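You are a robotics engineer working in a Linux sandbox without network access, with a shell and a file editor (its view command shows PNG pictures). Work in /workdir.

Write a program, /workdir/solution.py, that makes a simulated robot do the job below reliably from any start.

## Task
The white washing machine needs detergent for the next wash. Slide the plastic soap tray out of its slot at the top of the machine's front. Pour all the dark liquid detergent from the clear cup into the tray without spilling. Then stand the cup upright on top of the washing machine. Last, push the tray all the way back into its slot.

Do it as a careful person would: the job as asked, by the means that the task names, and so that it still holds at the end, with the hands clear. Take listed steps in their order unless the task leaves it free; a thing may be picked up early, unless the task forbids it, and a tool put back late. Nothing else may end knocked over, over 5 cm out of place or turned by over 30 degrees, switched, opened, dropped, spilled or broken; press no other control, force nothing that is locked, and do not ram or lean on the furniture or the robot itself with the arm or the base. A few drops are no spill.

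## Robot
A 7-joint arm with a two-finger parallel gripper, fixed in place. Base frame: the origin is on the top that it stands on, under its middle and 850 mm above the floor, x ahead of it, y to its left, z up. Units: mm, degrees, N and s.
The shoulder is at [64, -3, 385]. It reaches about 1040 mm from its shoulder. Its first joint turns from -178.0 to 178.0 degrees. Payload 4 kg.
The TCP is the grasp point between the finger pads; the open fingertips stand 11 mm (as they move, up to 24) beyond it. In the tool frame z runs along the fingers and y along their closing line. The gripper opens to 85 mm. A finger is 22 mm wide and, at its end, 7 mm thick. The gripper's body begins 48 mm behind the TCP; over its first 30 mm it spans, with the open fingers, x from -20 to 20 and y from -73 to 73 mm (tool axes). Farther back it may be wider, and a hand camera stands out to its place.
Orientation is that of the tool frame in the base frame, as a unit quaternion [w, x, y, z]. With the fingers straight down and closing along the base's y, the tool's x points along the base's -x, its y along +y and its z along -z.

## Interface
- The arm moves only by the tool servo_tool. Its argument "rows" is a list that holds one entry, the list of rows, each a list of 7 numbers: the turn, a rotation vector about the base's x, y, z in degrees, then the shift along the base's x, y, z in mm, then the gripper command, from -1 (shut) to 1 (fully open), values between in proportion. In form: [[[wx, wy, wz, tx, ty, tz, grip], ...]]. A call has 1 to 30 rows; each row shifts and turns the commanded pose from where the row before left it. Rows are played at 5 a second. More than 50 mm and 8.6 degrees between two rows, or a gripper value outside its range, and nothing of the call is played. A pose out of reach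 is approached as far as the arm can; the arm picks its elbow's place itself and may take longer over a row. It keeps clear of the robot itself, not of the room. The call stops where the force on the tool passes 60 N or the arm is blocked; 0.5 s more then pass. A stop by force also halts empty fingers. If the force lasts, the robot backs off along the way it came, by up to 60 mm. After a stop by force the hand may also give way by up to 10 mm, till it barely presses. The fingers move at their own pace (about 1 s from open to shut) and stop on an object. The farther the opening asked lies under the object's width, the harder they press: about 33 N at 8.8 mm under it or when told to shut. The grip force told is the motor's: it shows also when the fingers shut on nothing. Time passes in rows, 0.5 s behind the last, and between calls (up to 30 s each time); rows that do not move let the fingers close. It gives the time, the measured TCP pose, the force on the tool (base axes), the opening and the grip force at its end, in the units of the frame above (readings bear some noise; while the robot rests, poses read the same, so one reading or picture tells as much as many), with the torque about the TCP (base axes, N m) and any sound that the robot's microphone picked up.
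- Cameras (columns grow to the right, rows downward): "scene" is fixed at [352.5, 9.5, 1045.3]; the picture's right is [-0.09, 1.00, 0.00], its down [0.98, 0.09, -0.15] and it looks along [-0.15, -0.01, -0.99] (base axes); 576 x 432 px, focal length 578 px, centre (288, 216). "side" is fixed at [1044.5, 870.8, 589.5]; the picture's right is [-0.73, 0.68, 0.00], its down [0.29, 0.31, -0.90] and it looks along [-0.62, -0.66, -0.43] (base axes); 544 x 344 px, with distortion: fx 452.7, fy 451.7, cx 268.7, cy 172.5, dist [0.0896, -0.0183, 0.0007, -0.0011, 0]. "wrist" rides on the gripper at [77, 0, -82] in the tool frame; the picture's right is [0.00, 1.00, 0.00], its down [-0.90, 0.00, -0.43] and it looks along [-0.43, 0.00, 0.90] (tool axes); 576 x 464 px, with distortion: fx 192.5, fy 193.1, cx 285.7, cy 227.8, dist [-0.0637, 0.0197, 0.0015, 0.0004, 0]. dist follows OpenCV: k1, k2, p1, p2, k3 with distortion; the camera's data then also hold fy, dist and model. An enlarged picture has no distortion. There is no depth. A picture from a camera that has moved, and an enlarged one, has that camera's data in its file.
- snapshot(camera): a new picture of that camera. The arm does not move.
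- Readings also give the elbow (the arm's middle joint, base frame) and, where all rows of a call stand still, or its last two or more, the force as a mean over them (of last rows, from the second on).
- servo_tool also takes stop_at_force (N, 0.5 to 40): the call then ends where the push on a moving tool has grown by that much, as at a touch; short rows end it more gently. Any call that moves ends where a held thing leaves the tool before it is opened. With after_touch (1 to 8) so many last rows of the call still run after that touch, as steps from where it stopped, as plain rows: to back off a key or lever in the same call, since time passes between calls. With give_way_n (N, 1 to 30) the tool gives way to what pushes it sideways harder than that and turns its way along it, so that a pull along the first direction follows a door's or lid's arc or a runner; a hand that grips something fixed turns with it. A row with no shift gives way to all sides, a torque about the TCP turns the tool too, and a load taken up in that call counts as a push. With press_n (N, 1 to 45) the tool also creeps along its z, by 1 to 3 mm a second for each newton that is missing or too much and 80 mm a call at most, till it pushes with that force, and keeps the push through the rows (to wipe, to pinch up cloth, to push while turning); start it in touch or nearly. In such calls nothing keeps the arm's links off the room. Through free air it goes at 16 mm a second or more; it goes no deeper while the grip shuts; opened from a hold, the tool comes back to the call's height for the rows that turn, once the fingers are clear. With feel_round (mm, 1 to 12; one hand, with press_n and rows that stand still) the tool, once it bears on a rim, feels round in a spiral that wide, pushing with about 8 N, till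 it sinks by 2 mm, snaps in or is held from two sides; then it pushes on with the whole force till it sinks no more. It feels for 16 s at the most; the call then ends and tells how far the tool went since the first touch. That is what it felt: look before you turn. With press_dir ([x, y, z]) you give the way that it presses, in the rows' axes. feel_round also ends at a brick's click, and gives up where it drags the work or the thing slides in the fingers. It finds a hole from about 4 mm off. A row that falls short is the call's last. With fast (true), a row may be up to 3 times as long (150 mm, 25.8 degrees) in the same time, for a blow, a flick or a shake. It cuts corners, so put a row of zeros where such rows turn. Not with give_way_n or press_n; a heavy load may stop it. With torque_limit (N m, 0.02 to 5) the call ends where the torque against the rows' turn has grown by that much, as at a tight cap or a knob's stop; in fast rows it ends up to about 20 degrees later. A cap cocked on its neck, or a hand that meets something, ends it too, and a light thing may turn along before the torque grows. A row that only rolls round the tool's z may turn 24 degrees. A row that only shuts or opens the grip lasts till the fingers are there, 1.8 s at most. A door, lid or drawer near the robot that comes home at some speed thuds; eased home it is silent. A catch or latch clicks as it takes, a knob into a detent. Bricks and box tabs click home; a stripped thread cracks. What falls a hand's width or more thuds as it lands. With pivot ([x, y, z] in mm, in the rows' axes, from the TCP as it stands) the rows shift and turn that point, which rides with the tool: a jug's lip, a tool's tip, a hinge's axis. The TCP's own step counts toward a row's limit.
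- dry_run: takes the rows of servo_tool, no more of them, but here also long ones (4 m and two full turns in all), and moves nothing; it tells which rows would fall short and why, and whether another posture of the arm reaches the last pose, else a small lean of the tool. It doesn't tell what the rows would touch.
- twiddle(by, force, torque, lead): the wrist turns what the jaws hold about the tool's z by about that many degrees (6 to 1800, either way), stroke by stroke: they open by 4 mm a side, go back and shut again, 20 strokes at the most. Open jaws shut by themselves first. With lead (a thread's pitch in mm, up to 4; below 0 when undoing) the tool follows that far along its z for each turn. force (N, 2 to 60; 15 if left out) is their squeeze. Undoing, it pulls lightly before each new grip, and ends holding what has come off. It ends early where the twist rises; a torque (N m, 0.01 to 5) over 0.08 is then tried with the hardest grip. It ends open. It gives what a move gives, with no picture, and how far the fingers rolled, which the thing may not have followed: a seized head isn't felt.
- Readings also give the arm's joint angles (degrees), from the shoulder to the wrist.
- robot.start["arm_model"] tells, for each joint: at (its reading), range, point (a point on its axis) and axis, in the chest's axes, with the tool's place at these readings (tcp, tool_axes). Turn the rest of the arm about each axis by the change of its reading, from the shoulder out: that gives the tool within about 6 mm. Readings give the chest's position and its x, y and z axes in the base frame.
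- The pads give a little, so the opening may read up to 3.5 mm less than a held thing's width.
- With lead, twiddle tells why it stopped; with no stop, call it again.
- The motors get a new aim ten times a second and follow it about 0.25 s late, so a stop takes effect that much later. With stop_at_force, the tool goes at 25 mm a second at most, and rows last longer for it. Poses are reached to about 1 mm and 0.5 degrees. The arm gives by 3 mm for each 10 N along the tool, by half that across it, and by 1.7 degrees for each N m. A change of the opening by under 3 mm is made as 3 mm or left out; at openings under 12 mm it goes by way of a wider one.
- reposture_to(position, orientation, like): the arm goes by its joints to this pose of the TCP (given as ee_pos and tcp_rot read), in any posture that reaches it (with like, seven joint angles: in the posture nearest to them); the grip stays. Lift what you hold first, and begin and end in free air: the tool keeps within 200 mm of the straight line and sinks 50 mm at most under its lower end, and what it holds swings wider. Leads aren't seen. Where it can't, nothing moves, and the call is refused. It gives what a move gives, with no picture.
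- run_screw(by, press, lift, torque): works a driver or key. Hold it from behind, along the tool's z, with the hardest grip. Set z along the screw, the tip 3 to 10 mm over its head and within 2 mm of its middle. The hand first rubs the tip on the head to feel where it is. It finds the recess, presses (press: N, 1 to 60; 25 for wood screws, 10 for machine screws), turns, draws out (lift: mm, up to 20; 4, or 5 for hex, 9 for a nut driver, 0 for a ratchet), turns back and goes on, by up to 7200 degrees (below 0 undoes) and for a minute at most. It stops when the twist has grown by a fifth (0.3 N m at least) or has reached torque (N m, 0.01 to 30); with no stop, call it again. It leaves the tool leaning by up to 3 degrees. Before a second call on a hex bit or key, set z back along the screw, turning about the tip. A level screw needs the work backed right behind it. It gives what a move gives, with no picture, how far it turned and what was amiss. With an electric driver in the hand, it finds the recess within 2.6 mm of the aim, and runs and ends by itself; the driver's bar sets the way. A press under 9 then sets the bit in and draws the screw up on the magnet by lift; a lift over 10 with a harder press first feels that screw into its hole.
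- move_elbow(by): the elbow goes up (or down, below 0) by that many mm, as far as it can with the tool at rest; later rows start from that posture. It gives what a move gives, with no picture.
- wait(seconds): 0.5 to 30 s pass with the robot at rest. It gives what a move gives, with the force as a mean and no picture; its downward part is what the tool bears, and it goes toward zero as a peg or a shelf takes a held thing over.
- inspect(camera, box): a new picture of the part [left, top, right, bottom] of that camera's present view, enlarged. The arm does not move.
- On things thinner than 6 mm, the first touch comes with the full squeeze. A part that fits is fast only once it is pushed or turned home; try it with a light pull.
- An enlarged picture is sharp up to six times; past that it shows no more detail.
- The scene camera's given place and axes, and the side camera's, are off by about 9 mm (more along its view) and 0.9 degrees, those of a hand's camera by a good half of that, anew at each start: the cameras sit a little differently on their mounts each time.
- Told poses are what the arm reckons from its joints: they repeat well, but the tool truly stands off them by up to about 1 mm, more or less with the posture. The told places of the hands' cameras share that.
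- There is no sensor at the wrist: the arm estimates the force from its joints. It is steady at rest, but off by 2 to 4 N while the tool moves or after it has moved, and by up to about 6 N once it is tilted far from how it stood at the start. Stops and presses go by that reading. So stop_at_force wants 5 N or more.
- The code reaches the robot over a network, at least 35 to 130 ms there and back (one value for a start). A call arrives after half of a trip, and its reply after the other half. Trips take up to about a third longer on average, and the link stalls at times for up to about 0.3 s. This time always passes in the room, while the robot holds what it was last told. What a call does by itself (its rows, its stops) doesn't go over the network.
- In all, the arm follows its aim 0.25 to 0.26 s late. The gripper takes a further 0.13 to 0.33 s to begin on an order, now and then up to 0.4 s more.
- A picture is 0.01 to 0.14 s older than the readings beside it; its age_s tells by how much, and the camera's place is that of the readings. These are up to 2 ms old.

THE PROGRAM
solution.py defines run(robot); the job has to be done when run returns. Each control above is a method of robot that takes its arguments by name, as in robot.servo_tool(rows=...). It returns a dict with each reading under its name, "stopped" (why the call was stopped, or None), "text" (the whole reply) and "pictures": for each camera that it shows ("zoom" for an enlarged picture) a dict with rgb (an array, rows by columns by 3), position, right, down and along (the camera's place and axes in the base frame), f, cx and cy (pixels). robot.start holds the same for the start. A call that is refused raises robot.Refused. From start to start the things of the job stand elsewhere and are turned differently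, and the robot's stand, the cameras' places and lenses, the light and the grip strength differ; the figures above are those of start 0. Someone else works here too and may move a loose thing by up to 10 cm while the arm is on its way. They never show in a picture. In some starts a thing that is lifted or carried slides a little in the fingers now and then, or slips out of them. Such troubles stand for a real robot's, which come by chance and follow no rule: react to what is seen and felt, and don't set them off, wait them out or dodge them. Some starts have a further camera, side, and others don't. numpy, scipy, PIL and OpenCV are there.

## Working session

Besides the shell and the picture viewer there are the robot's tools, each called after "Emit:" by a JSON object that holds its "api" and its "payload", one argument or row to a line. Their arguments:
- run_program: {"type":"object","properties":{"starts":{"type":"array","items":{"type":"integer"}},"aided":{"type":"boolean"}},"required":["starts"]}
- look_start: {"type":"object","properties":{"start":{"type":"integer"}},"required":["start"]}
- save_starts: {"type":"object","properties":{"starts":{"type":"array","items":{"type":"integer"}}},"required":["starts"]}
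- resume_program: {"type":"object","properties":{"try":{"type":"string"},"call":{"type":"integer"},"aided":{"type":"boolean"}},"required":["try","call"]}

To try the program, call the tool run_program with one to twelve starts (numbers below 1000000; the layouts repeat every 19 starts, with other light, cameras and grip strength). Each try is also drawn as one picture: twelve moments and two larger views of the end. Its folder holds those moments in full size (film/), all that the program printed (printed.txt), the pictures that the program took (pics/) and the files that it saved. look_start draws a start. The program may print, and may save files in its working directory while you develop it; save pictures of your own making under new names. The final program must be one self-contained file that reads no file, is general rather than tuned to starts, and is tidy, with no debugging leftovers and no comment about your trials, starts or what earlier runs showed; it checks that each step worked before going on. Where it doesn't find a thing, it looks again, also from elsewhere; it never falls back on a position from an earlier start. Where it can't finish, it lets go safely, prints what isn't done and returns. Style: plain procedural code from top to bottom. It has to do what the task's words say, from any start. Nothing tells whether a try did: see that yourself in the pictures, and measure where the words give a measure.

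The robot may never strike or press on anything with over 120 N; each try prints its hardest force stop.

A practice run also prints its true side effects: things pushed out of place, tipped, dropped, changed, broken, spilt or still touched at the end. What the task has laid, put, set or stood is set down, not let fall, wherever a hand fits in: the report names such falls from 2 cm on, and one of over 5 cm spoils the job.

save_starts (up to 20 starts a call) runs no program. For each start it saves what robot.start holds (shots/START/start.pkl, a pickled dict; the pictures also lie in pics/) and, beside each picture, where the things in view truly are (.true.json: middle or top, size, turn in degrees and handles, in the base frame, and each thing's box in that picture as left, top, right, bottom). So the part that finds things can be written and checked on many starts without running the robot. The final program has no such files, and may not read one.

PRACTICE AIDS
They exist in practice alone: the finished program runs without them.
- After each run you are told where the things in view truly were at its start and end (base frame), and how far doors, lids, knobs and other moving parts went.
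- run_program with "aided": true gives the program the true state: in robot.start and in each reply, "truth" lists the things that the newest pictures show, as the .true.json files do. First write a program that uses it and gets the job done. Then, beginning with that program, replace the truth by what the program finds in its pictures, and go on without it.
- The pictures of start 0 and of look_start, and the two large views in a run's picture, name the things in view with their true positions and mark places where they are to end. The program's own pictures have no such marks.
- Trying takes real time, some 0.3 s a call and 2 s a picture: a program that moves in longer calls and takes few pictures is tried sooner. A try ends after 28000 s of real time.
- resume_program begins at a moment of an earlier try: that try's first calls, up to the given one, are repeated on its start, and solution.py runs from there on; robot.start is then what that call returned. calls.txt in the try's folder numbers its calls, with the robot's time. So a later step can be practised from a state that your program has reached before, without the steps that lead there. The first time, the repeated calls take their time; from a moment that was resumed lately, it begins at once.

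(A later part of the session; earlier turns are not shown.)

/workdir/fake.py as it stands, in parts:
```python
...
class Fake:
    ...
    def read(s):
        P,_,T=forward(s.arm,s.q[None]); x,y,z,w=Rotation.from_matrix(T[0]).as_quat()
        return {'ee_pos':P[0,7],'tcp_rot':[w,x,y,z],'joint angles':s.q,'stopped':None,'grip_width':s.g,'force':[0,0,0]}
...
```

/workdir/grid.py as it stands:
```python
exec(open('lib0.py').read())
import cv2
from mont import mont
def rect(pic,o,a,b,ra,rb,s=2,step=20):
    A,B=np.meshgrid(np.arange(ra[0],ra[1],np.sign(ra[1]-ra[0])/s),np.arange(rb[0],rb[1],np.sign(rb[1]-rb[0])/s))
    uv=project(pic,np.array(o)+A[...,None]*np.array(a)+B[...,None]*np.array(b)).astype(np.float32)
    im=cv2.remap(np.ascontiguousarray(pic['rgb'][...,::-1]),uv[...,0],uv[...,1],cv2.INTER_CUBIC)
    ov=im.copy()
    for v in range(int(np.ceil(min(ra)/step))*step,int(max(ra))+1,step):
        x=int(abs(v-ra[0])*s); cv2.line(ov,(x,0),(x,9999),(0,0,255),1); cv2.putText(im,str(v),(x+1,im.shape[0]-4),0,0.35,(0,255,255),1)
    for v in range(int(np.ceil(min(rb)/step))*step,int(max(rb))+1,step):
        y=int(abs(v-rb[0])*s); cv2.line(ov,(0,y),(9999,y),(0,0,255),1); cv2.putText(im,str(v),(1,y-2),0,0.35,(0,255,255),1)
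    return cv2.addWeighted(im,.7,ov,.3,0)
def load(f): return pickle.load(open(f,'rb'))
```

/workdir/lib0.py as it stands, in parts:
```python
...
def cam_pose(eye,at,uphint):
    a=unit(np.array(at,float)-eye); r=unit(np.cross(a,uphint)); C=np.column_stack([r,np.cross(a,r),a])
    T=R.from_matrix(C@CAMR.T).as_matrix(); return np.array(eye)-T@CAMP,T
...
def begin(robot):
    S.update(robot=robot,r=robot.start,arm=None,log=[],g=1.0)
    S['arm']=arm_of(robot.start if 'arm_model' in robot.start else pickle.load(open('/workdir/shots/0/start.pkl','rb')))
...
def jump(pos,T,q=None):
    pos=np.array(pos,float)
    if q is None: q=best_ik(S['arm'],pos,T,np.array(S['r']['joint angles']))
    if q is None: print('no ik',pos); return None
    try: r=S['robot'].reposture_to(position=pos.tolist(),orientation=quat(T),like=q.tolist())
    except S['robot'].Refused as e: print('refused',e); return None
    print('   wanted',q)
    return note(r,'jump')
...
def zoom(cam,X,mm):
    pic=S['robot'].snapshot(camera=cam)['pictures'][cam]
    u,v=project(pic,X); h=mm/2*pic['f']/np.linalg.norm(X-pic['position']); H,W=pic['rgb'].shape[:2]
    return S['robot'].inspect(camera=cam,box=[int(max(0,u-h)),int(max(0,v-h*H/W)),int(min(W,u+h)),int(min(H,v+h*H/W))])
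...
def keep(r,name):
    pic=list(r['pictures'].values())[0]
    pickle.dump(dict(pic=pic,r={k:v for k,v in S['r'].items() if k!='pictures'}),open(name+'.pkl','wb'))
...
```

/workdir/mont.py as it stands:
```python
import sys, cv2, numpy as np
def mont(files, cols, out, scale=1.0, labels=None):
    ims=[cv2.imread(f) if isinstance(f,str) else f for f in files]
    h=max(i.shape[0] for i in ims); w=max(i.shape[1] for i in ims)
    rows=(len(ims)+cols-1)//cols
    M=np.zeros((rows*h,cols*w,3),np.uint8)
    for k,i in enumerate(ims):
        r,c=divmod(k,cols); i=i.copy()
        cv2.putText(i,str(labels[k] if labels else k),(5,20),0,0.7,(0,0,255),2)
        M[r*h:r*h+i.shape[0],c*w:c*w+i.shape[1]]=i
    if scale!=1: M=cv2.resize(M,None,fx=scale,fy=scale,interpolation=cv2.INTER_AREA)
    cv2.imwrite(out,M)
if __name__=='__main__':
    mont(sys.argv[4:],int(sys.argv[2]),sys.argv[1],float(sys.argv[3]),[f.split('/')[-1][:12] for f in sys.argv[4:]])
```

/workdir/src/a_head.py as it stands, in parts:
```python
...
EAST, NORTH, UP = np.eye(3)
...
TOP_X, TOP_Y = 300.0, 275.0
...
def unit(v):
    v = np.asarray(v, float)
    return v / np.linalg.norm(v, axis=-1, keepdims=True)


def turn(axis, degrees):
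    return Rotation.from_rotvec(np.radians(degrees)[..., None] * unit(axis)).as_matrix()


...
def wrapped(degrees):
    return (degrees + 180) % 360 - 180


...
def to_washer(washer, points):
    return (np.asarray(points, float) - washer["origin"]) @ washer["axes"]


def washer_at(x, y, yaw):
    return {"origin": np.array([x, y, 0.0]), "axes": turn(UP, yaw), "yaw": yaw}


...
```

View /workdir/v/a.png

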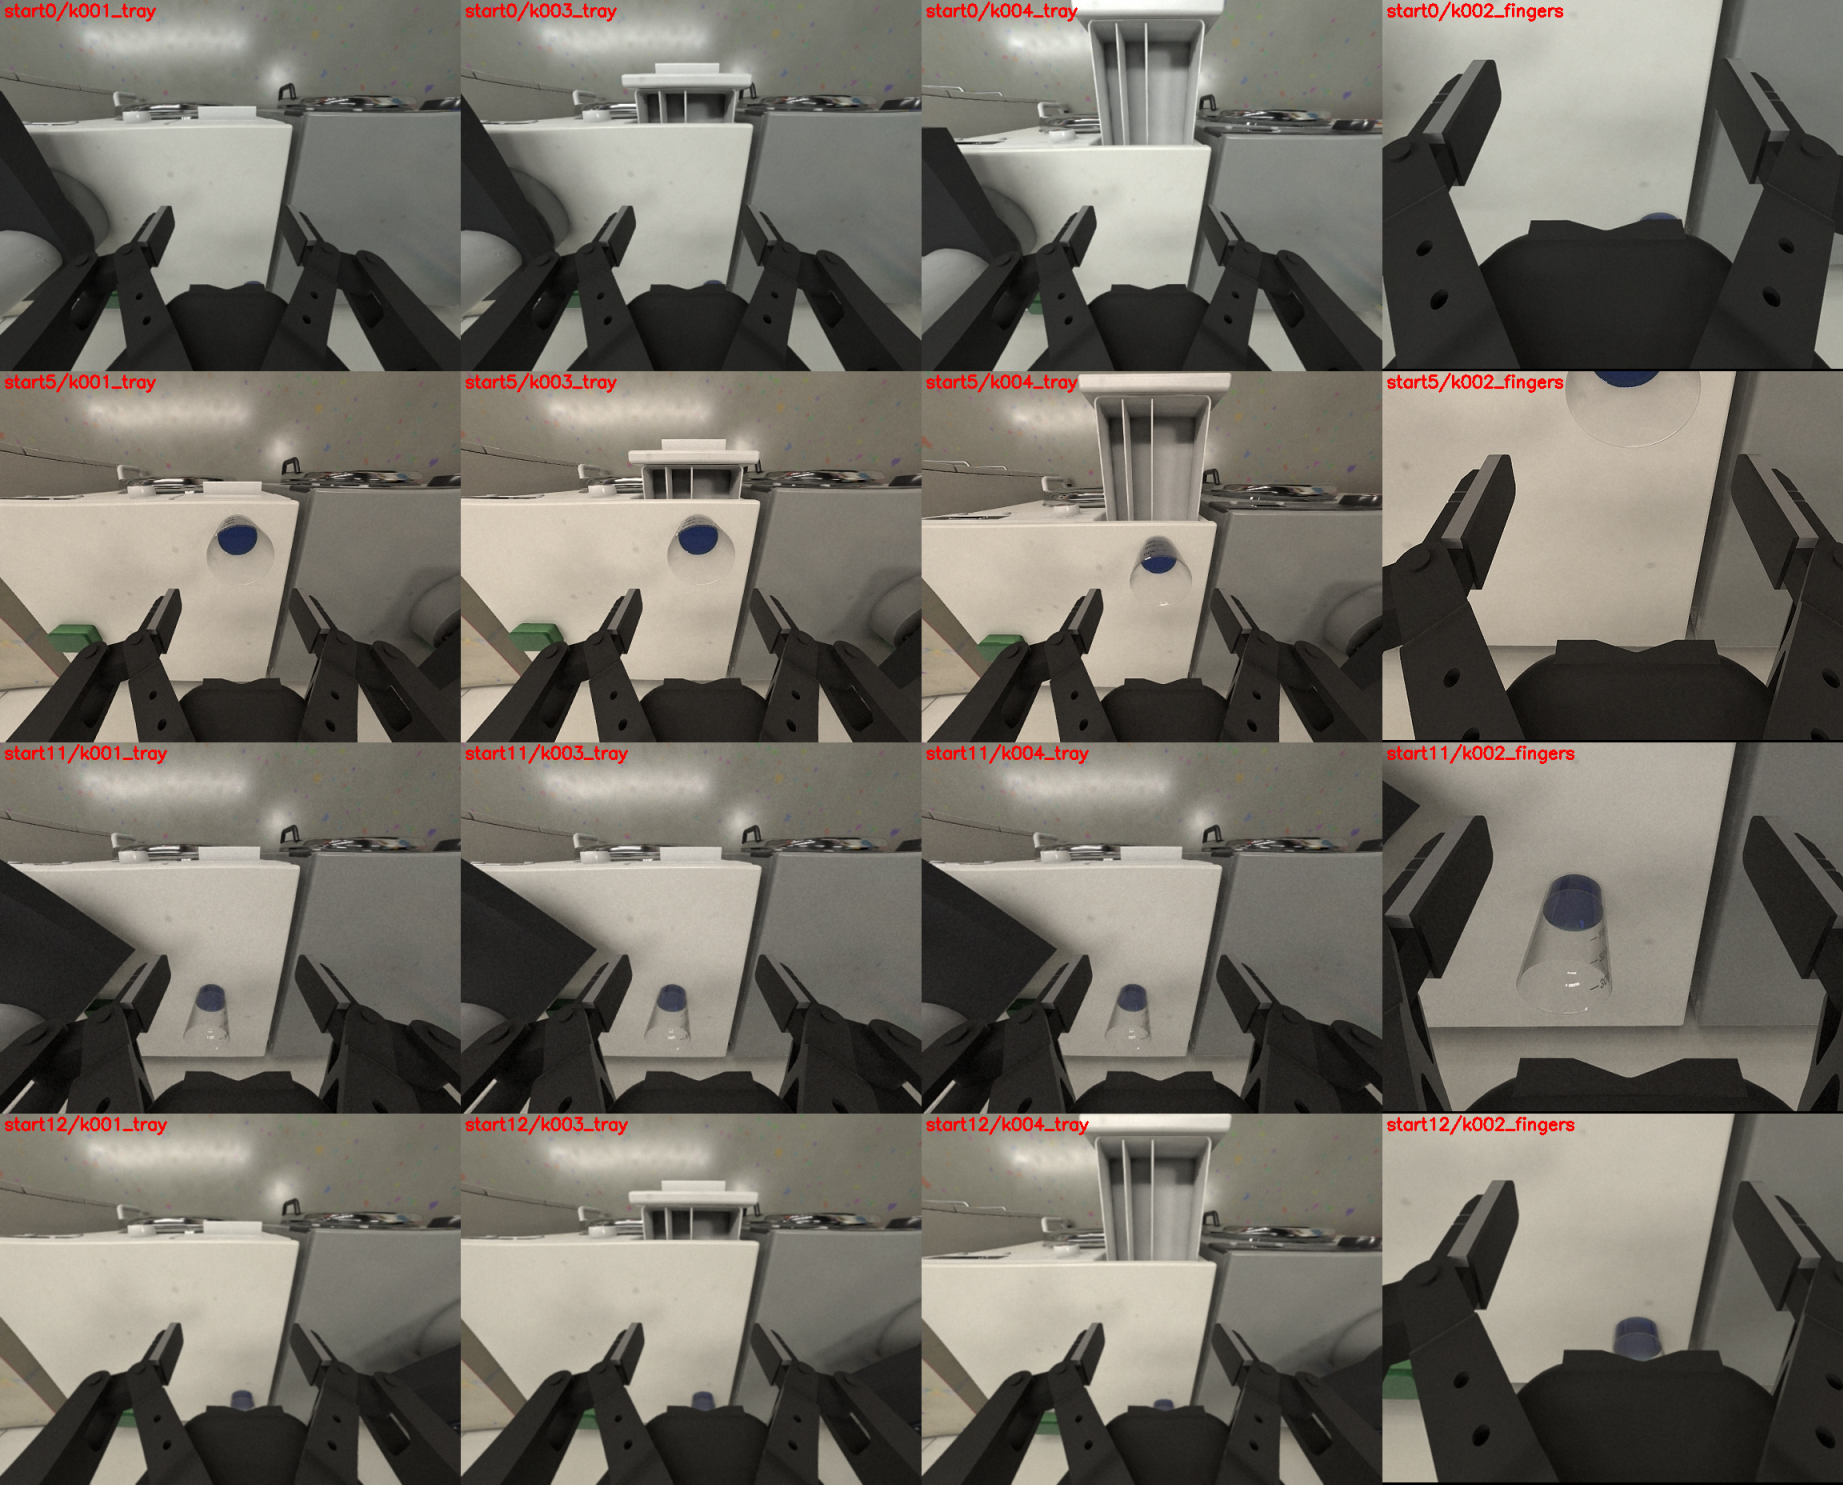

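```bash
cd /workdir && python3 - <<'E'
exec(open('grid.py').read())
import glob
ims=[];lab=[]
for d in ['009_start0','009_start18','009_start12']:
    fs=sorted(glob.glob(f'runs/{d}/k*.pkl'))
    fs=[f for f in fs if any(t in f for t in ('cup','lift','carried','pour','place'))]
    fs=[fs[1]]+fs[3:4]+fs[5:]+[sorted(glob.glob(f'runs/{d}/k*_tray.pkl'))[-1]]+[fs[0]]
    for f in fs:
        ims.append(np.ascontiguousarray(load(f)['pic']['rgb'][...,::-1])); lab.append(f[9:-4])
mont(ims,4,'v/a.png',0.75,lab)
import os
for i in range(0,58,3):
    p=load(f'shots/{i}/start.pkl')['pictures']; print(i,p['wrist']['f'],p['wrist']['cx'],p['wrist']['cy'],p['wrist']['rgb'].shape,p['scene']['f'],p['scene'].get('dist'),p['scene']['rgb'].shape)
E
```

```text
0 192.5 285.7 227.8 (464, 576, 3) 578.3 None (432, 576, 3)
3 192.5 285.7 227.8 (464, 576, 3) 497.1 None (432, 576, 3)
6 192.5 285.7 227.8 (464, 576, 3) 356.1 None (432, 576, 3)
9 192.5 285.7 227.8 (464, 576, 3) 529.3 None (432, 576, 3)
12 192.5 285.7 227.8 (464, 576, 3) 593.5 None (432, 576, 3)
15 192.5 285.7 227.8 (464, 576, 3) 491.7 None (432, 576, 3)
18 192.5 285.7 227.8 (464, 576, 3) 494.4 None (432, 576, 3)
21 192.5 285.7 227.8 (464, 576, 3) 396.2 None (432, 576, 3)
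24 192.5 285.7 227.8 (464, 576, 3) 418.0 None (432, 576, 3)
27 192.5 285.7 227.8 (464, 576, 3) 479.5 None (432, 576, 3)
30 192.5 285.7 227.8 (464, 576, 3) 473.9 None (432, 576, 3)
33 192.5 285.7 227.8 (464, 576, 3) 565.7 None (432, 576, 3)
36 192.5 285.7 227.8 (464, 576, 3) 480.2 None (432, 576, 3)
39 192.5 285.7 227.8 (464, 576, 3) 528.6 None (432, 576, 3)
42 192.5 285.7 227.8 (464, 576, 3) 400.3 None (432, 576, 3)
45 192.5 285.7 227.8 (464, 576, 3) 515.3 None (432, 576, 3)
48 192.5 285.7 227.8 (464, 576, 3) 424.5 None (432, 576, 3)
51 192.5 285.7 227.8 (464, 576, 3) 468.7 None (432, 576, 3)
54 192.5 285.7 227.8 (464, 576, 3) 326.8 None (432, 576, 3)
57 192.5 285.7 227.8 (464, 576, 3) 414.8 None (432, 576, 3)
```

View /workdir/v/a.png

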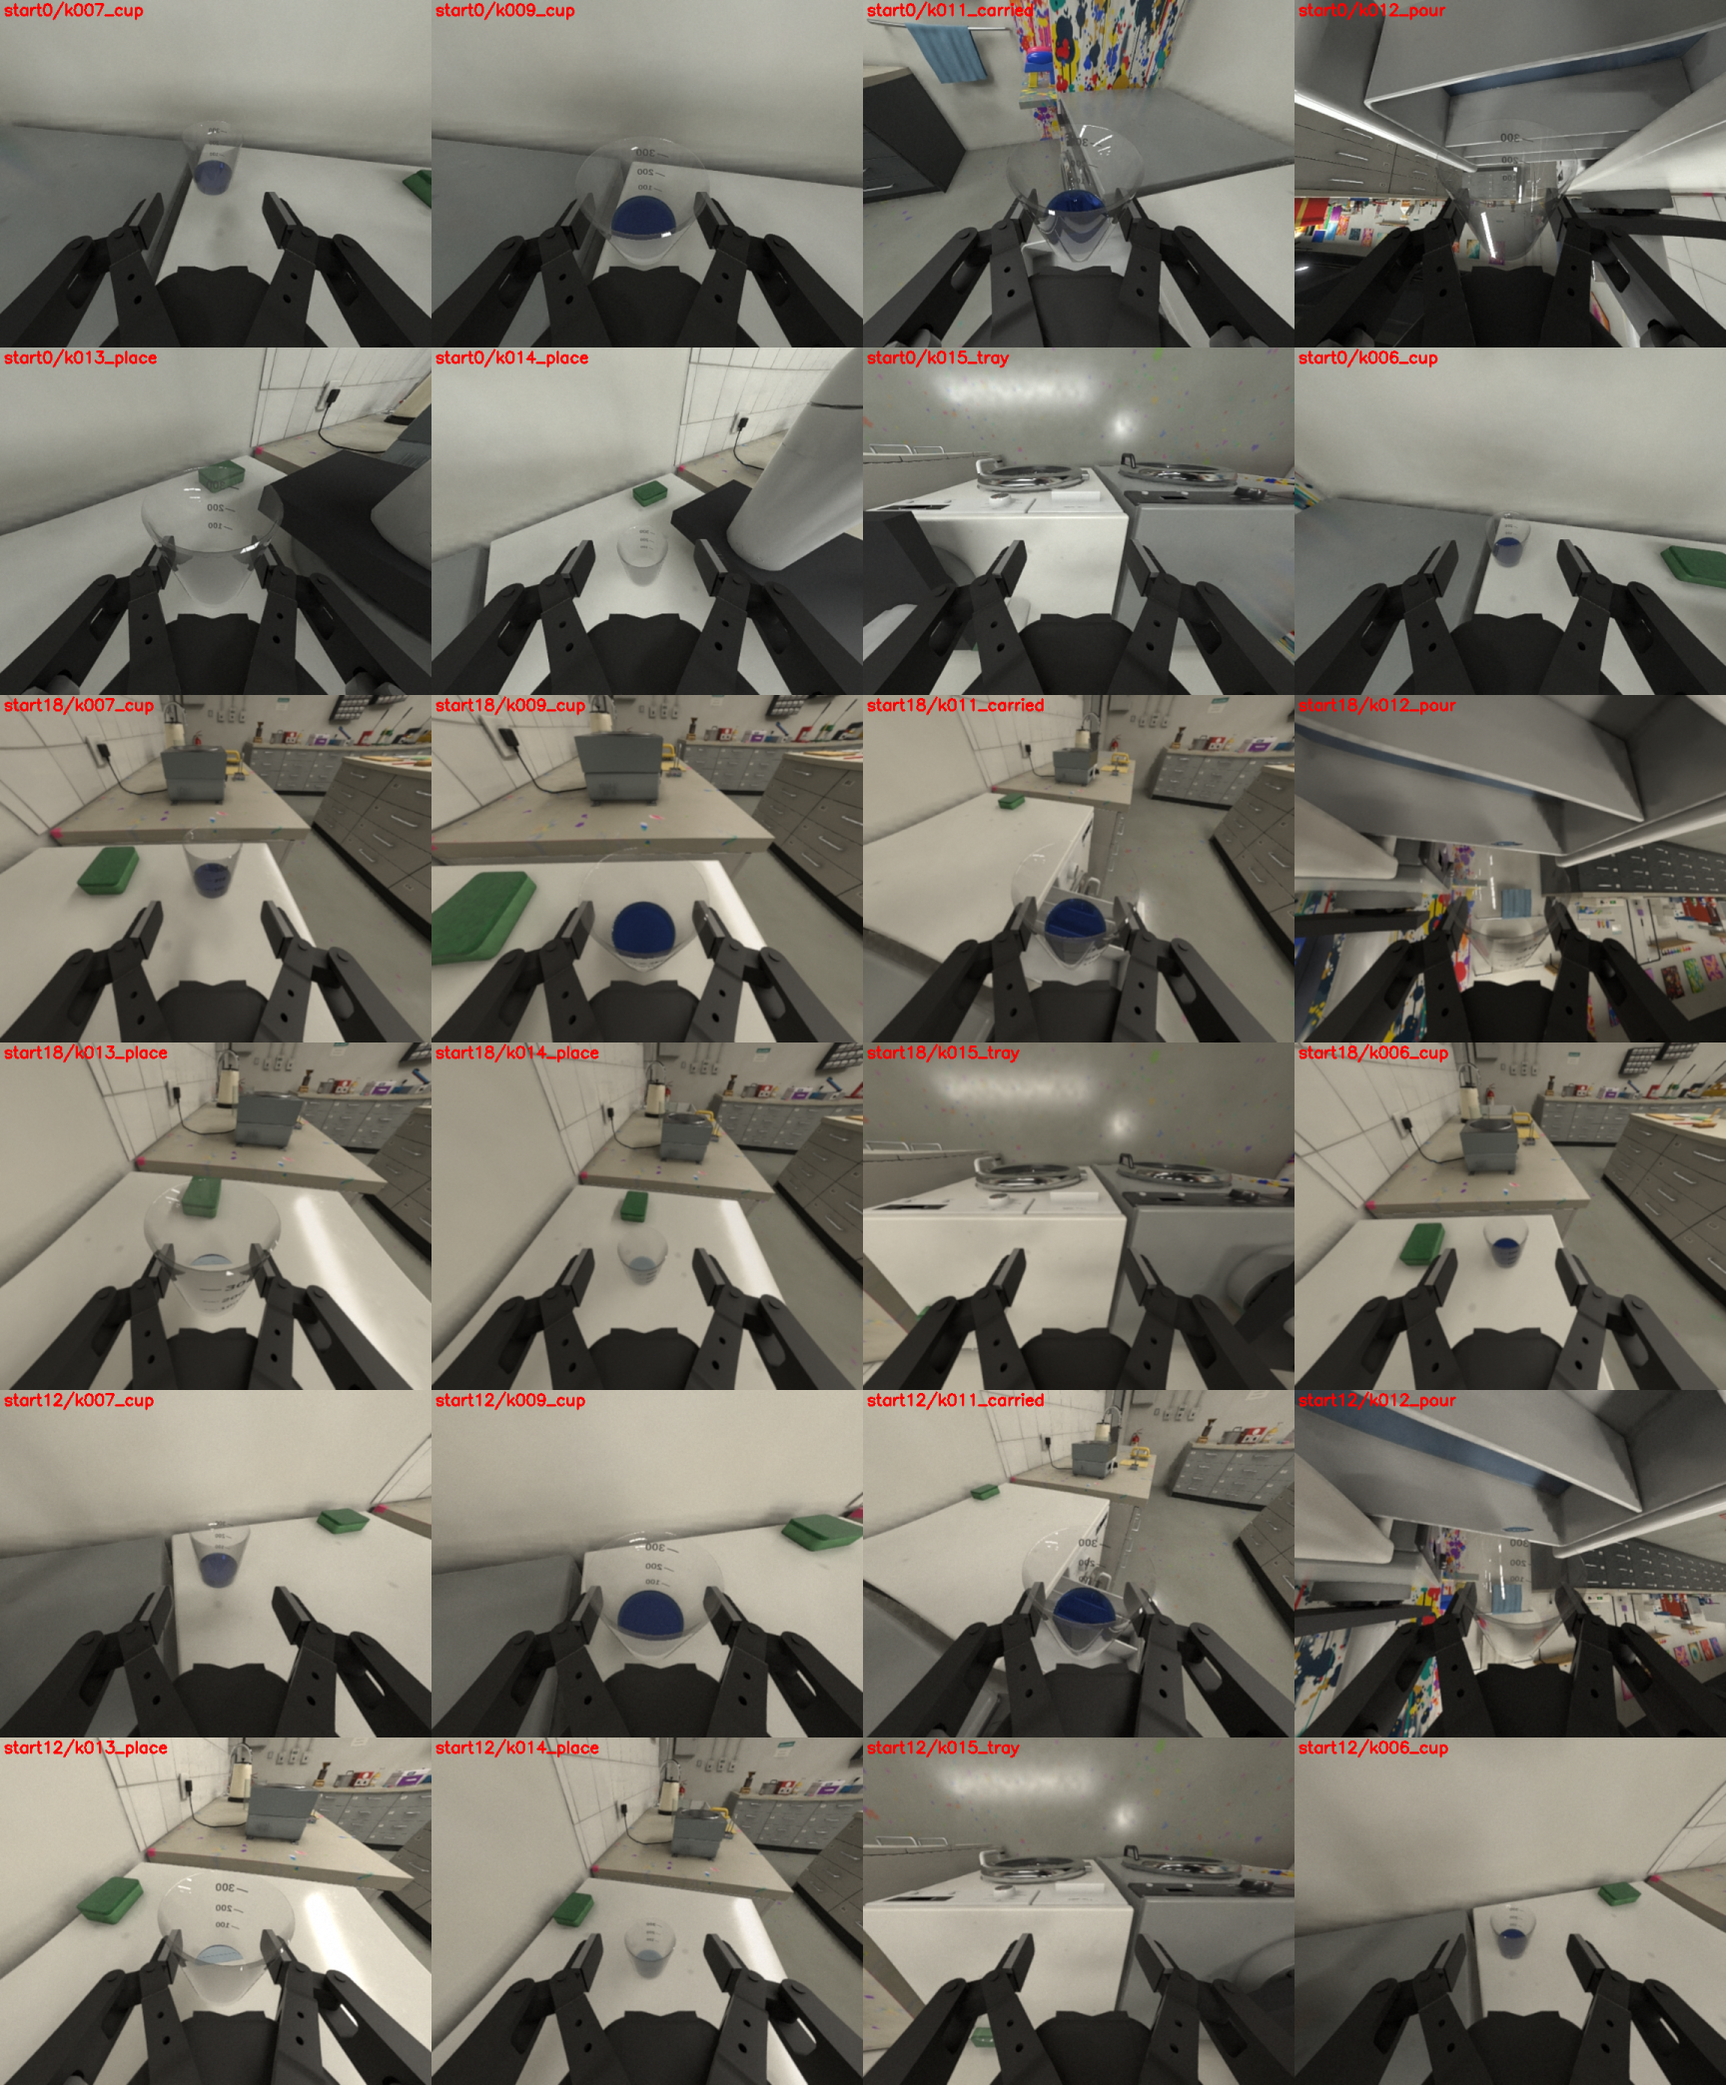

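```bash
cd /workdir && cat > src/c_vision.py <<'E'

# ---------------------------------------------------------------- pictures

def pixels_of(picture, points):
    """Where points of the base frame fall in the picture. Points behind the camera fall outside it."""
    offsets = np.asarray(points, float) - picture["position"]
    depth = offsets @ picture["along"]
    x, y = (offsets @ picture[axis] / depth.clip(1e-3) for axis in ("right", "down"))
    seen = (depth > 1) & (np.hypot(x, y) < 2)
    x, y = x.clip(-2, 2), y.clip(-2, 2)
    k1, k2, p1, p2, k3 = picture.get("dist", np.zeros(5))
    r2 = x * x + y * y
    scale = 1 + r2 * (k1 + r2 * (k2 + r2 * k3))
    column = picture["cx"] + picture["f"] * (x * scale + 2 * p1 * x * y + p2 * (r2 + 2 * x * x))
    row = picture["cy"] + picture.get("fy", picture["f"]) * (y * scale + p1 * (r2 + 2 * y * y) + 2 * p2 * x * y)
    return np.where(seen, row, -9), np.where(seen, column, -9)


def sample(picture, image, points):
    """The image's values at points of the base frame, NaN where they are out of view."""
    return ndimage.map_coordinates(image, pixels_of(picture, points), order=1, cval=np.nan)


def brightness(picture, blur=0.6):
    return ndimage.gaussian_filter(picture["rgb"].mean(2, dtype=np.float32), blur) + 5


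def contrast(bright, dark):
    """From -1 to 1: how much brighter the first is. 0 where either is out of view."""
    return np.nan_to_num(np.tanh(6 * (bright - dark) / (bright + dark)))


def washer_guesses(picture):
    """Poses of the washer at which its top's outline shows in the picture: (score, washer), best first."""
    cell, image = 8.0, brightness(picture)
    span = np.arange(-175, 176) * cell
    plane = np.stack(np.meshgrid(span, span, [0.0], indexing="ij"), -1)[:, :, 0]
    half_x, half_y = round(TOP_X / cell), round(TOP_Y / cell)
    guesses = []
    for yaw in range(0, 360, 2):
        view = sample(picture, image, plane @ turn(UP, yaw).T)
        score = 0
        for axis, half, length in ((0, half_x, half_y), (1, half_y, half_x)):
            step = contrast(np.roll(view, -1, axis), np.roll(view, 1, axis))
            rise = ndimage.uniform_filter1d(step, 2 * length, 1 - axis)
            score = score + np.roll(ndimage.maximum_filter1d(rise, 3, axis), half, axis)
            score = score + np.roll(ndimage.maximum_filter1d(-rise, 3, axis), -half, axis)
        i, j = np.unravel_index(score.argmax(), score.shape)
        guesses.append((score[i, j] / 4, washer_at(*(turn(UP, yaw) @ plane[i, j])[:2], yaw)))
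    return sorted(guesses, key=lambda guess: -guess[0])
E
cat > tv.py <<'E'
import json,pickle,os,sys,time,glob
exec(''.join(open('src/'+f).read() for f in ['a_head.py','b_plan.py','c_vision.py']))
np.set_printoptions(precision=2,suppress=True,linewidth=200)
from mont import mont
def load(f): return pickle.load(open(f,'rb'))
def shot(i):
    T=json.load(open(f'shots/{i}/pics/000_scene.true.json'))['things']; st=load(f'shots/{i}/start.pkl')
    t=[x for x in T if 'top' in x['name']][0]; c=[x for x in T if 'cup' in x['name']]
    return st,washer_at(*t['top'][:2],t['yaw']),np.array(c[0]['centre'])*[1,1,0] if c else None,T
IDS=sorted(map(int,os.listdir('shots')))
def bgr(p): return np.ascontiguousarray(p['rgb'][...,::-1])
E
python3 - <<'E'
exec(open('tv.py').read())
for i in IDS[::2]:
    st,W,c,T=shot(i); t0=time.time()
    G=washer_guesses(st['pictures']['scene']); s,w=G[0]
    other=[g for g in G if np.linalg.norm(g[1]['origin']-W['origin'])>80]
    g90=[g for g in G if abs(wrapped(2*(g[1]['yaw']-W['yaw'])))>90]
    print(i,'%.2f'%s,to_washer(W,w['origin'])[:2].round(),wrapped(w['yaw']-W['yaw']),'other %.2f'%other[0][0] if other else '','90: %.2f'%g90[0][0],'%.1fs'%(time.time()-t0))
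E
```

```text
0 0.64 [-4.  7.] -180.0 other 0.25 90: 0.44 2.2s
2 0.87 [-5. -8.] 179.0 other 0.22 90: 0.55 2.5s
4 0.85 [  3. -11.] -1.0 other 0.20 90: 0.42 2.5s
6 0.87 [-6.  3.] -1.0 other 0.27 90: 0.60 2.8s
8 0.80 [-16.   9.] 1.0 other 0.27 90: 0.46 2.7s
10 0.83 [ 3. 21.] -1.0 other 0.21 90: 0.45 2.6s
12 0.78 [-6. 19.] 179.0 other 0.29 90: 0.55 2.6s
14 0.89 [13.  2.] -179.0 other 0.23 90: 0.47 2.6s
16 0.66 [  9. -12.] 179.0 other 0.21 90: 0.48 2.6s
18 0.89 [0. 7.] 0.0 other 0.19 90: 0.47 2.4s
20 0.92 [-8. 26.] 1.0 other 0.23 90: 0.47 2.6s
22 0.82 [-22.  29.] -1.0 other 0.26 90: 0.49 2.6s
24 0.83 [24. -7.] 0.0 other 0.30 90: 0.44 2.8s
26 0.85 [-21. -11.] 2.0 other 0.26 90: 0.49 2.3s
28 0.72 [  6. -23.] -179.0 other 0.27 90: 0.58 2.3s
30 0.44 [-2. -6.] -1.0 other 0.36 90: 0.33 2.5s
32 0.75 [-8. 26.] -179.0 other 0.25 90: 0.44 2.5s
34 0.74 [  8. -31.] 1.0 other 0.18 90: 0.46 2.3s
36 0.81 [-9. 17.] 1.0 other 0.25 90: 0.48 2.3s
38 0.68 [ -4. -17.] -180.0 other 0.47 90: 0.47 2.3s
40 0.83 [-11.  25.] 1.0 other 0.28 90: 0.62 2.4s
42 0.89 [-7. 12.] 1.0 other 0.27 90: 0.45 2.4s
44 0.75 [-2. 20.] -179.0 other 0.27 90: 0.49 2.8s
46 0.86 [-11.  -6.] 179.0 other 0.31 90: 0.47 2.9s
48 0.88 [-23.  12.] 1.0 other 0.26 90: 0.48 2.8s
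50 0.53 [-574.    5.] 89.0 other 0.53 90: 0.53 2.7s
52 0.73 [-10.   1.] 1.0 other 0.22 90: 0.46 2.8s
54 0.79 [  9. -20.] 179.0 other 0.60 90: 0.60 2.8s
56 0.92 [24. -1.] 0.0 other 0.26 90: 0.47 2.6s
68 0.52 [-10. -22.] 179.0 other 0.23 90: 0.37 2.5s
```

```bash
cd /workdir && python3 mont.py v/a.png 4 0.8 $(for i in 50 30 68 54 49 57 47 43; do echo shots/$i/pics/000_scene.png; done)
```

```text
(no output)
```

View /workdir/v/a.png

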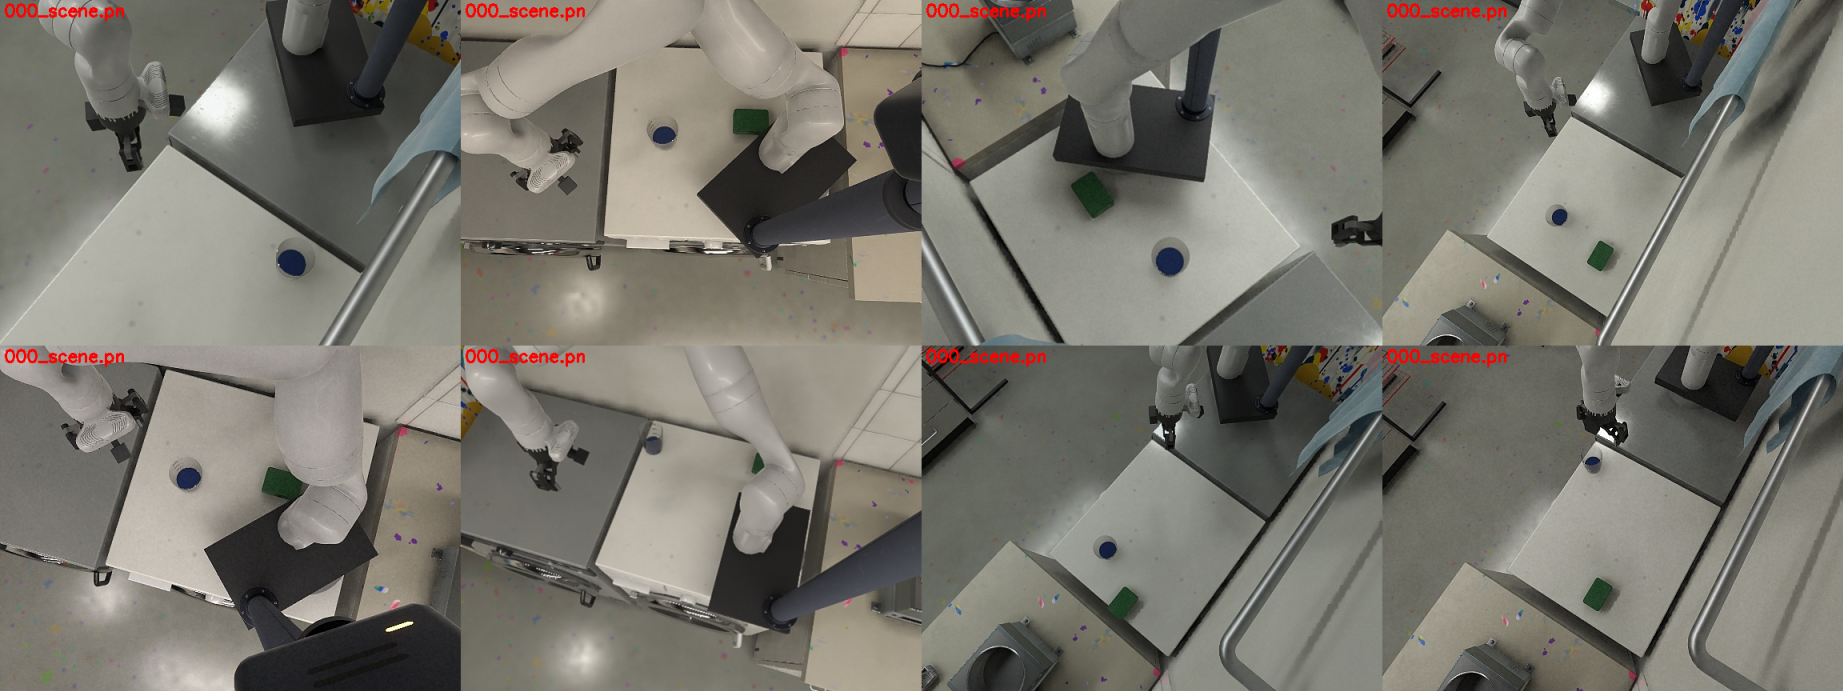

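```bash
cd /workdir && python3 - <<'E'
exec(open('tv.py').read())
ims=[];lab=[]
for i in IDS:
    st,W,c,T=shot(i)
    for cam in ('side','wrist','scene'):
        p=st['pictures'][cam]; H,Wd=p['rgb'].shape[:2]
        r,cc=pixels_of(p,[[-60,170,z] for z in (400,700,900,1100)])
        ok=(r>0)&(r<H)&(cc>0)&(cc<Wd)
        if ok[1]: print(i,cam,ok,p['position'])
        if ok[1] and cam!='wrist':
            im=bgr(p)
            for z in range(100,1300,100):
                r,cc=pixels_of(p,[[-60,170,z]]); cv2.circle(im,(int(cc[0]),int(r[0])),2,(0,0,255),-1); cv2.putText(im,str(z),(int(cc[0])+4,int(r[0])),0,0.35,(0,255,255),1)
            ims.append(im); lab.append(f'{i}{cam}')
mont(ims[:12],4,'v/a.png',0.85,lab)
E
```

```text
30 scene [ True  True False False] [  31.2  318.2 1007.7]
```

View /workdir/v/a.png

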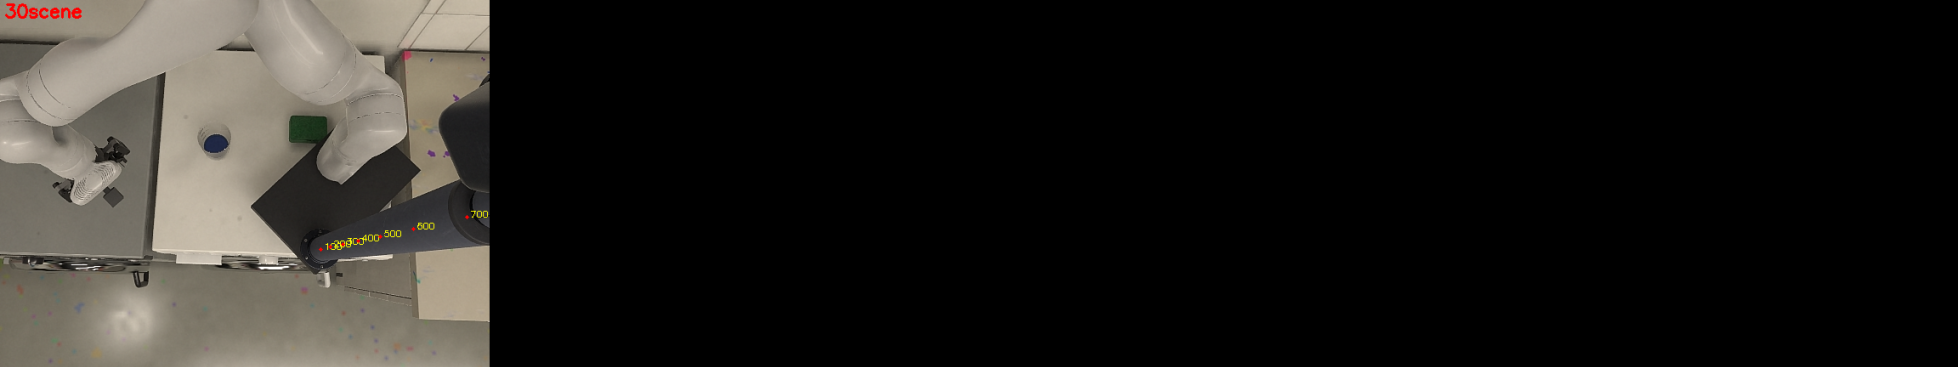

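```bash
cd /workdir && cat lib0.py > solution.py && cat >> solution.py <<'E'
def run(robot):
    begin(robot)
    for k,eye in enumerate(([330,170,760],[200,-120,760])):
        p,T=cam_pose(np.array(eye,float),[-60,170,740],UP*(1))
        if jump(p,T) is None:
            p,T=cam_pose(np.array(eye,float),[-60,170,740],-UP); jump(p,T)
        keep(zoom('wrist',np.array([-60,170,740.]),400),f'mast{k}')
E
```

```text
(no output)
```

Emit:
{"api": "run_program", "payload": {
  "starts": [7],
  "aided": true
}}

```text
start 7: the program ran to its end; ended at 22 s after 6 calls; force stops 0; side effects: rail rag was pushed out of place; picture: runs/012_start7/film.png
truly, at the start (base frame, mm): apron washer soap drawer middle [534.0, -43.0, -80.0], slid to 0.0 (shut 0.0, open 200.0); blending cup middle [592.0, 88.0, 48.0], turned 87.0 degrees; apron washer top top [720.0, 155.0, 0.0], turned 0.0 degrees; apron washer program dial middle [715.0, -135.0, -73.0], turned to -0.0 degrees (shut 0.0, open 315.0); apron dryer start button middle [355.0, -146.0, -89.0], slid to -0.0 (shut 0.0, open 2.0)
truly, at the end (base frame, mm): apron washer soap drawer middle [534.0, -43.0, -80.0], slid to 0.0 (shut 0.0, open 200.0); blending cup middle [592.0, 88.0, 48.0], turned 87.0 degrees; apron washer top top [720.0, 155.0, 0.0], turned 0.0 degrees; paint rag middle [175.0, 349.0, 589.0], its own corners [[54.0, 336.0, 432.0], [273.0, 337.0, 428.0], [290.0, 353.0, 525.0], [70.0, 372.0, 524.0]], 13% lying open
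truly, parts that move: apron washer soap drawer slides from 0 (shut) to 200 (open) mm: 0 at the start, 0 to 0 on the way, 0 at the end; apron washer program dial turns from 0 (shut) to 315 (open) degrees: -0 at the start, -0 to -0 on the way, -0 at the end; apron dryer start button slides from 0 (shut) to 2 (open) mm: -0 at the start, -0 to -0 on the way, -0 at the end
   wanted [ -16.85   70.43 -101.68   87.88  -44.93   98.93   73.29]
jump t 9.2 p [224.6, 169.5, 720.0] F [-2.2, 0.3, -1.5] w 85.2 0.0 q [158.3, -53.4, 99.3, 91.1, -58.0, 117.4, 87.7]  
   wanted [ -90.71   68.21 -108.9   109.91  -52.61  101.79   74.98]
jump t 21.4 p [129.1, -41.4, 720.1] F [0.0, 2.3, -2.9] w 85.2 0.0 q [-93.5, 61.3, -102.2, 110.2, -55.4, 109.8, 80.6]
```

```bash
cd /workdir && python3 - <<'E'
exec(open('grid.py').read())
a=load('runs/012_start7/mast0.pkl')['pic']; b=load('runs/012_start7/mast1.pkl')['pic']
A=rect(a,[-60,0,0],[0,1,0],[0,0,1],(0,340),(920,620),2,20)
n=unit([260,-290,0]); t=np.cross(UP,n)
B=rect(b,[-60,170,0],t,[0,0,1],(-170,170),(920,620),2,20)
mont([A,B],2,'v/a.png')
E
```

```text
(no output)
```

View /workdir/v/a.png

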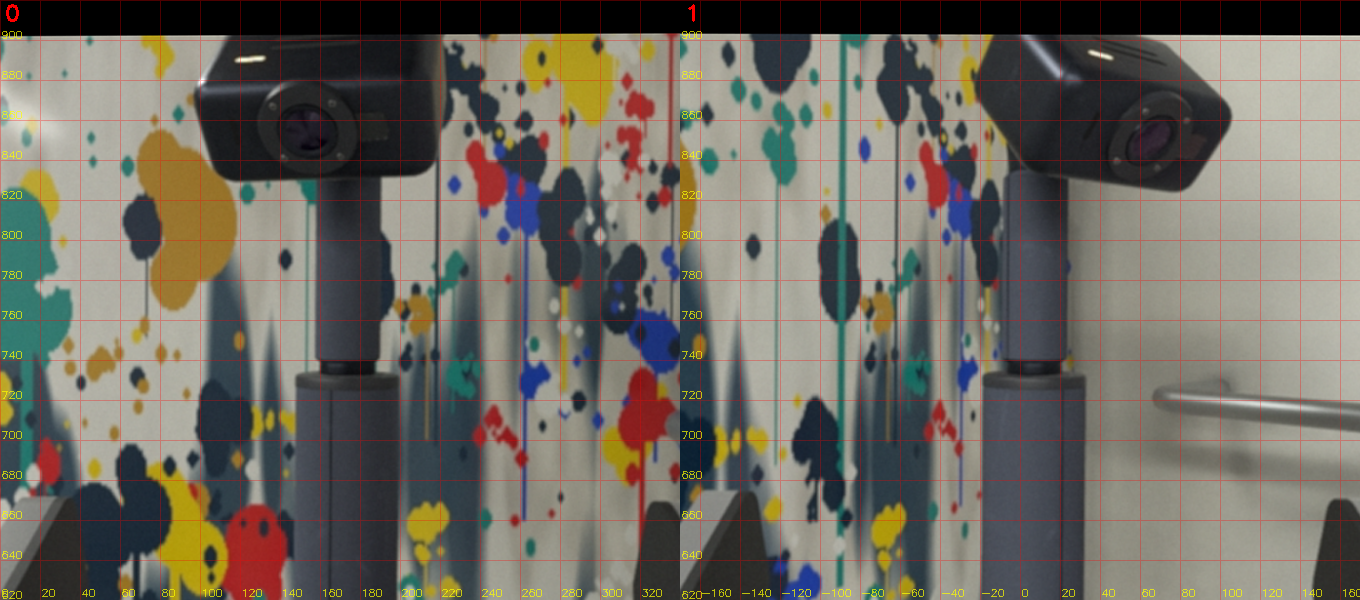

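```bash
cd /workdir && python3 - <<'E'
s=open('src/c_vision.py').read()
s=s[:s.index('def washer_guesses')]
s+='''def washer_scores(picture, plane):
    """For a grid of places for the washer's middle (first index along its x): how well the picture shows a
    bright top of the right size there, with the darker dryer to its left and the darker floor before it."""
    cell = np.linalg.norm(plane[1, 0] - plane[0, 0])
    half = np.round(np.array([TOP_X, TOP_Y]) / cell).astype(int)
    view = sample(picture, brightness(picture), plane)
    score = 0
    for axis in (0, 1):
        step = contrast(np.roll(view, -1, axis), np.roll(view, 1, axis))
        rise = ndimage.uniform_filter1d(step, 2 * half[1 - axis], 1 - axis)
        score = score + np.roll(rise, half[axis], axis) - np.roll(rise, -half[axis], axis)
    seen, means = np.isfinite(view), []
    for x, y, size in ((0, 0, (540, 490)), (-470, 0, (260, 490)), (0, -480, (540, 260)), (0, 400, (540, 160))):
        size, offset = np.round(np.array(size) / cell).astype(int), np.round(np.array([-x, -y]) / cell).astype(int)
        share = ndimage.uniform_filter(seen * 1.0, size)
        total = ndimage.uniform_filter(np.log(np.where(seen, view, 1)), size)
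        means.append(np.roll(np.where(share > 0.15, total / share.clip(0.15), np.nan), offset, (0, 1)))
    top, dryer, floor, wall = means
    layout = sum(np.nan_to_num(a - b).clip(-0.4, 0.4) for a, b in ((top, dryer), (top, floor), (wall, dryer), (wall, floor)))
    return score / 4, layout / 1.6
'''
open('src/c_vision.py','w').write(s)
E
cat > t1.py <<'E'
exec(open('tv.py').read())
cell=12.;span=np.arange(-120,121)*cell
plane=np.stack(np.meshgrid(span,span,[0.0],indexing='ij'),-1)[:,:,0]
YAWS=np.arange(0,360,3)
def one(i):
    st,W,c,T=shot(i); out={}
    for cam,p in st['pictures'].items():
        out[cam]=np.array([washer_scores(p,plane@turn(UP,y).T) for y in YAWS],np.float16)[:,:,40:201,40:201]
    np.savez(f'/tmp/ws{i}.npz',**out)
from multiprocessing import Pool
t0=time.time()
with Pool(2) as P: P.map(one,IDS)
print(time.time()-t0)
E
df -h /tmp | tail -1; OMP_NUM_THREADS=1 python3 t1.py
```

```text
/dev/vda        252G  1.8G   80G   3% /
158.67828941345215
```

```bash
cd /workdir && cat > t2.py <<'E'
exec(open('tv.py').read())
cell=12.;span=np.arange(-80,81)*cell; YAWS=np.arange(0,360,3)
X,Y=np.meshgrid(span,span,indexing='ij')
def ev(name,fn):
    res=[]
    for i in IDS:
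        st,W,c,T=shot(i); D=np.load(f'/tmp/ws{i}.npz'); S=fn({k:D[k].astype(np.float32) for k in D})
        k,a,b=np.unravel_index(S.argmax(),S.shape); o=turn(UP,YAWS[k])@[span[a],span[b],0]
        near=np.zeros(S.shape,bool)
        for kk,y in enumerate(YAWS):
            if abs(wrapped(y-W['yaw']))<=12:
                t=turn(UP,y).T@W['origin']; near[kk]=np.hypot(X-t[0],Y-t[1])<100
        res.append((S[near].max()-S[~near].max(),i,S.max(),np.linalg.norm(o-W['origin']),wrapped(YAWS[k]-W['yaw'])))
    res.sort(); r=np.array(res)
    print(name,'min score %.2f'%r[:,2].min(),'max err',np.sort(r[:,3])[-4:].round(),np.sort(abs(r[:,4]))[-4:]); print('   ',[(i,round(float(m),2)) for m,i,*_ in res[:7]])
mx=lambda a,n=3: ndimage.maximum_filter(a,(1,n,n))
ev('scene',lambda D:D['scene'][:,0]+0.5*D['scene'][:,1])
ev('scene1',lambda D:D['scene'][:,0]+D['scene'][:,1])
ev('all',lambda D:D['scene'][:,0]+0.5*D['scene'][:,1]+0.5*sum(mx(D[k][:,0])+0.5*D[k][:,1] for k in('side','wrist')))
ev('sc+wr',lambda D:D['scene'][:,0]+0.5*D['scene'][:,1]+0.5*sum(mx(D[k][:,0])+0.5*D[k][:,1] for k in('wrist',)))
ev('sum',lambda D:sum(mx(D[k][:,0])+0.5*D[k][:,1] for k in D))
E
python3 t2.py
```

```text
scene min score 0.63 max err [221. 252. 270. 484.] [ 54.  87. 180. 180.]
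    [(30, -0.18), (68, -0.14), (24, -0.09), (40, -0.04), (50, -0.02), (57, -0.0), (19, 0.01)]
scene1 min score 1.05 max err [451. 455. 484. 539.] [ 90. 144. 180. 180.]
    [(30, -0.61), (68, -0.61), (11, -0.32), (24, -0.19), (19, -0.18), (57, -0.18), (39, -0.14)]
all min score 0.92 max err [ 38. 240. 318. 484.] [  0.   3.  54. 177.]
    [(11, -0.14), (57, -0.13), (68, -0.03), (50, 0.1), (19, 0.14), (24, 0.16), (44, 0.16)]
sc+wr min score 0.74 max err [ 38. 252. 288. 318.] [  3. 177. 180. 180.]
    [(11, -0.29), (68, -0.04), (24, -0.01), (57, -0.01), (30, 0.0), (40, 0.02), (56, 0.05)]
sum min score 1.40 max err [ 25.  31. 624. 636.] [  0.   0.   0. 180.]
    [(11, -0.45), (57, -0.36), (19, -0.12), (68, 0.0), (50, 0.16), (40, 0.19), (8, 0.2)]
```

```bash
cd /workdir && python3 - <<'E'
s=open('t2.py').read()
s=s[:s.index("ev('scene',")].replace("if abs(wrapped(y-W['yaw']))<=12","if abs(wrapped(4*(y-W['yaw'])))<=48")
s+='''
ev('scene',lambda D:D['scene'][:,0])
ev('all',lambda D:D['scene'][:,0]+0.5*sum(mx(D[k][:,0]) for k in('side','wrist')))
ev('sum',lambda D:sum(mx(D[k][:,0]) for k in D))
ev('sum2',lambda D:sum(mx(D[k][:,0]) for k in ('scene','wrist')))
ev('sc+wr',lambda D:D['scene'][:,0]+0.5*mx(D['wrist'][:,0]))
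'''
exec(s)
E
python3 mont.py v/a.png 6 0.55 $(for i in 11 30 50 57 68 19 24 40 44 54 8 56; do echo shots/$i/pics/000_wrist.png shots/$i/pics/000_side.png; done)
```

```text
scene min score 0.41 max err [ 38. 230. 588. 612.] [180. 180. 180. 180.]
    [(50, -0.09), (30, -0.03), (57, -0.02), (27, 0.11), (38, 0.12), (54, 0.14), (12, 0.14)]
all min score 0.77 max err [ 31.  36.  38. 624.] [180. 180. 180. 180.]
    [(57, -0.01), (30, 0.07), (50, 0.11), (38, 0.14), (44, 0.16), (3, 0.21), (19, 0.28)]
sum min score 1.15 max err [ 24.  24.  25. 612.] [180. 180. 180. 180.]
    [(57, -0.04), (38, 0.12), (30, 0.18), (19, 0.18), (68, 0.27), (50, 0.32), (11, 0.36)]
sum2 min score 0.79 max err [ 38. 624. 637. 637.] [180. 180. 180. 180.]
    [(57, -0.12), (30, -0.08), (38, -0.02), (19, 0.04), (11, 0.08), (50, 0.11), (44, 0.18)]
sc+wr min score 0.60 max err [ 37.  38. 612. 624.] [180. 180. 180. 180.]
    [(30, -0.05), (57, -0.05), (50, 0.01), (38, 0.07), (27, 0.17), (44, 0.18), (11, 0.19)]
```

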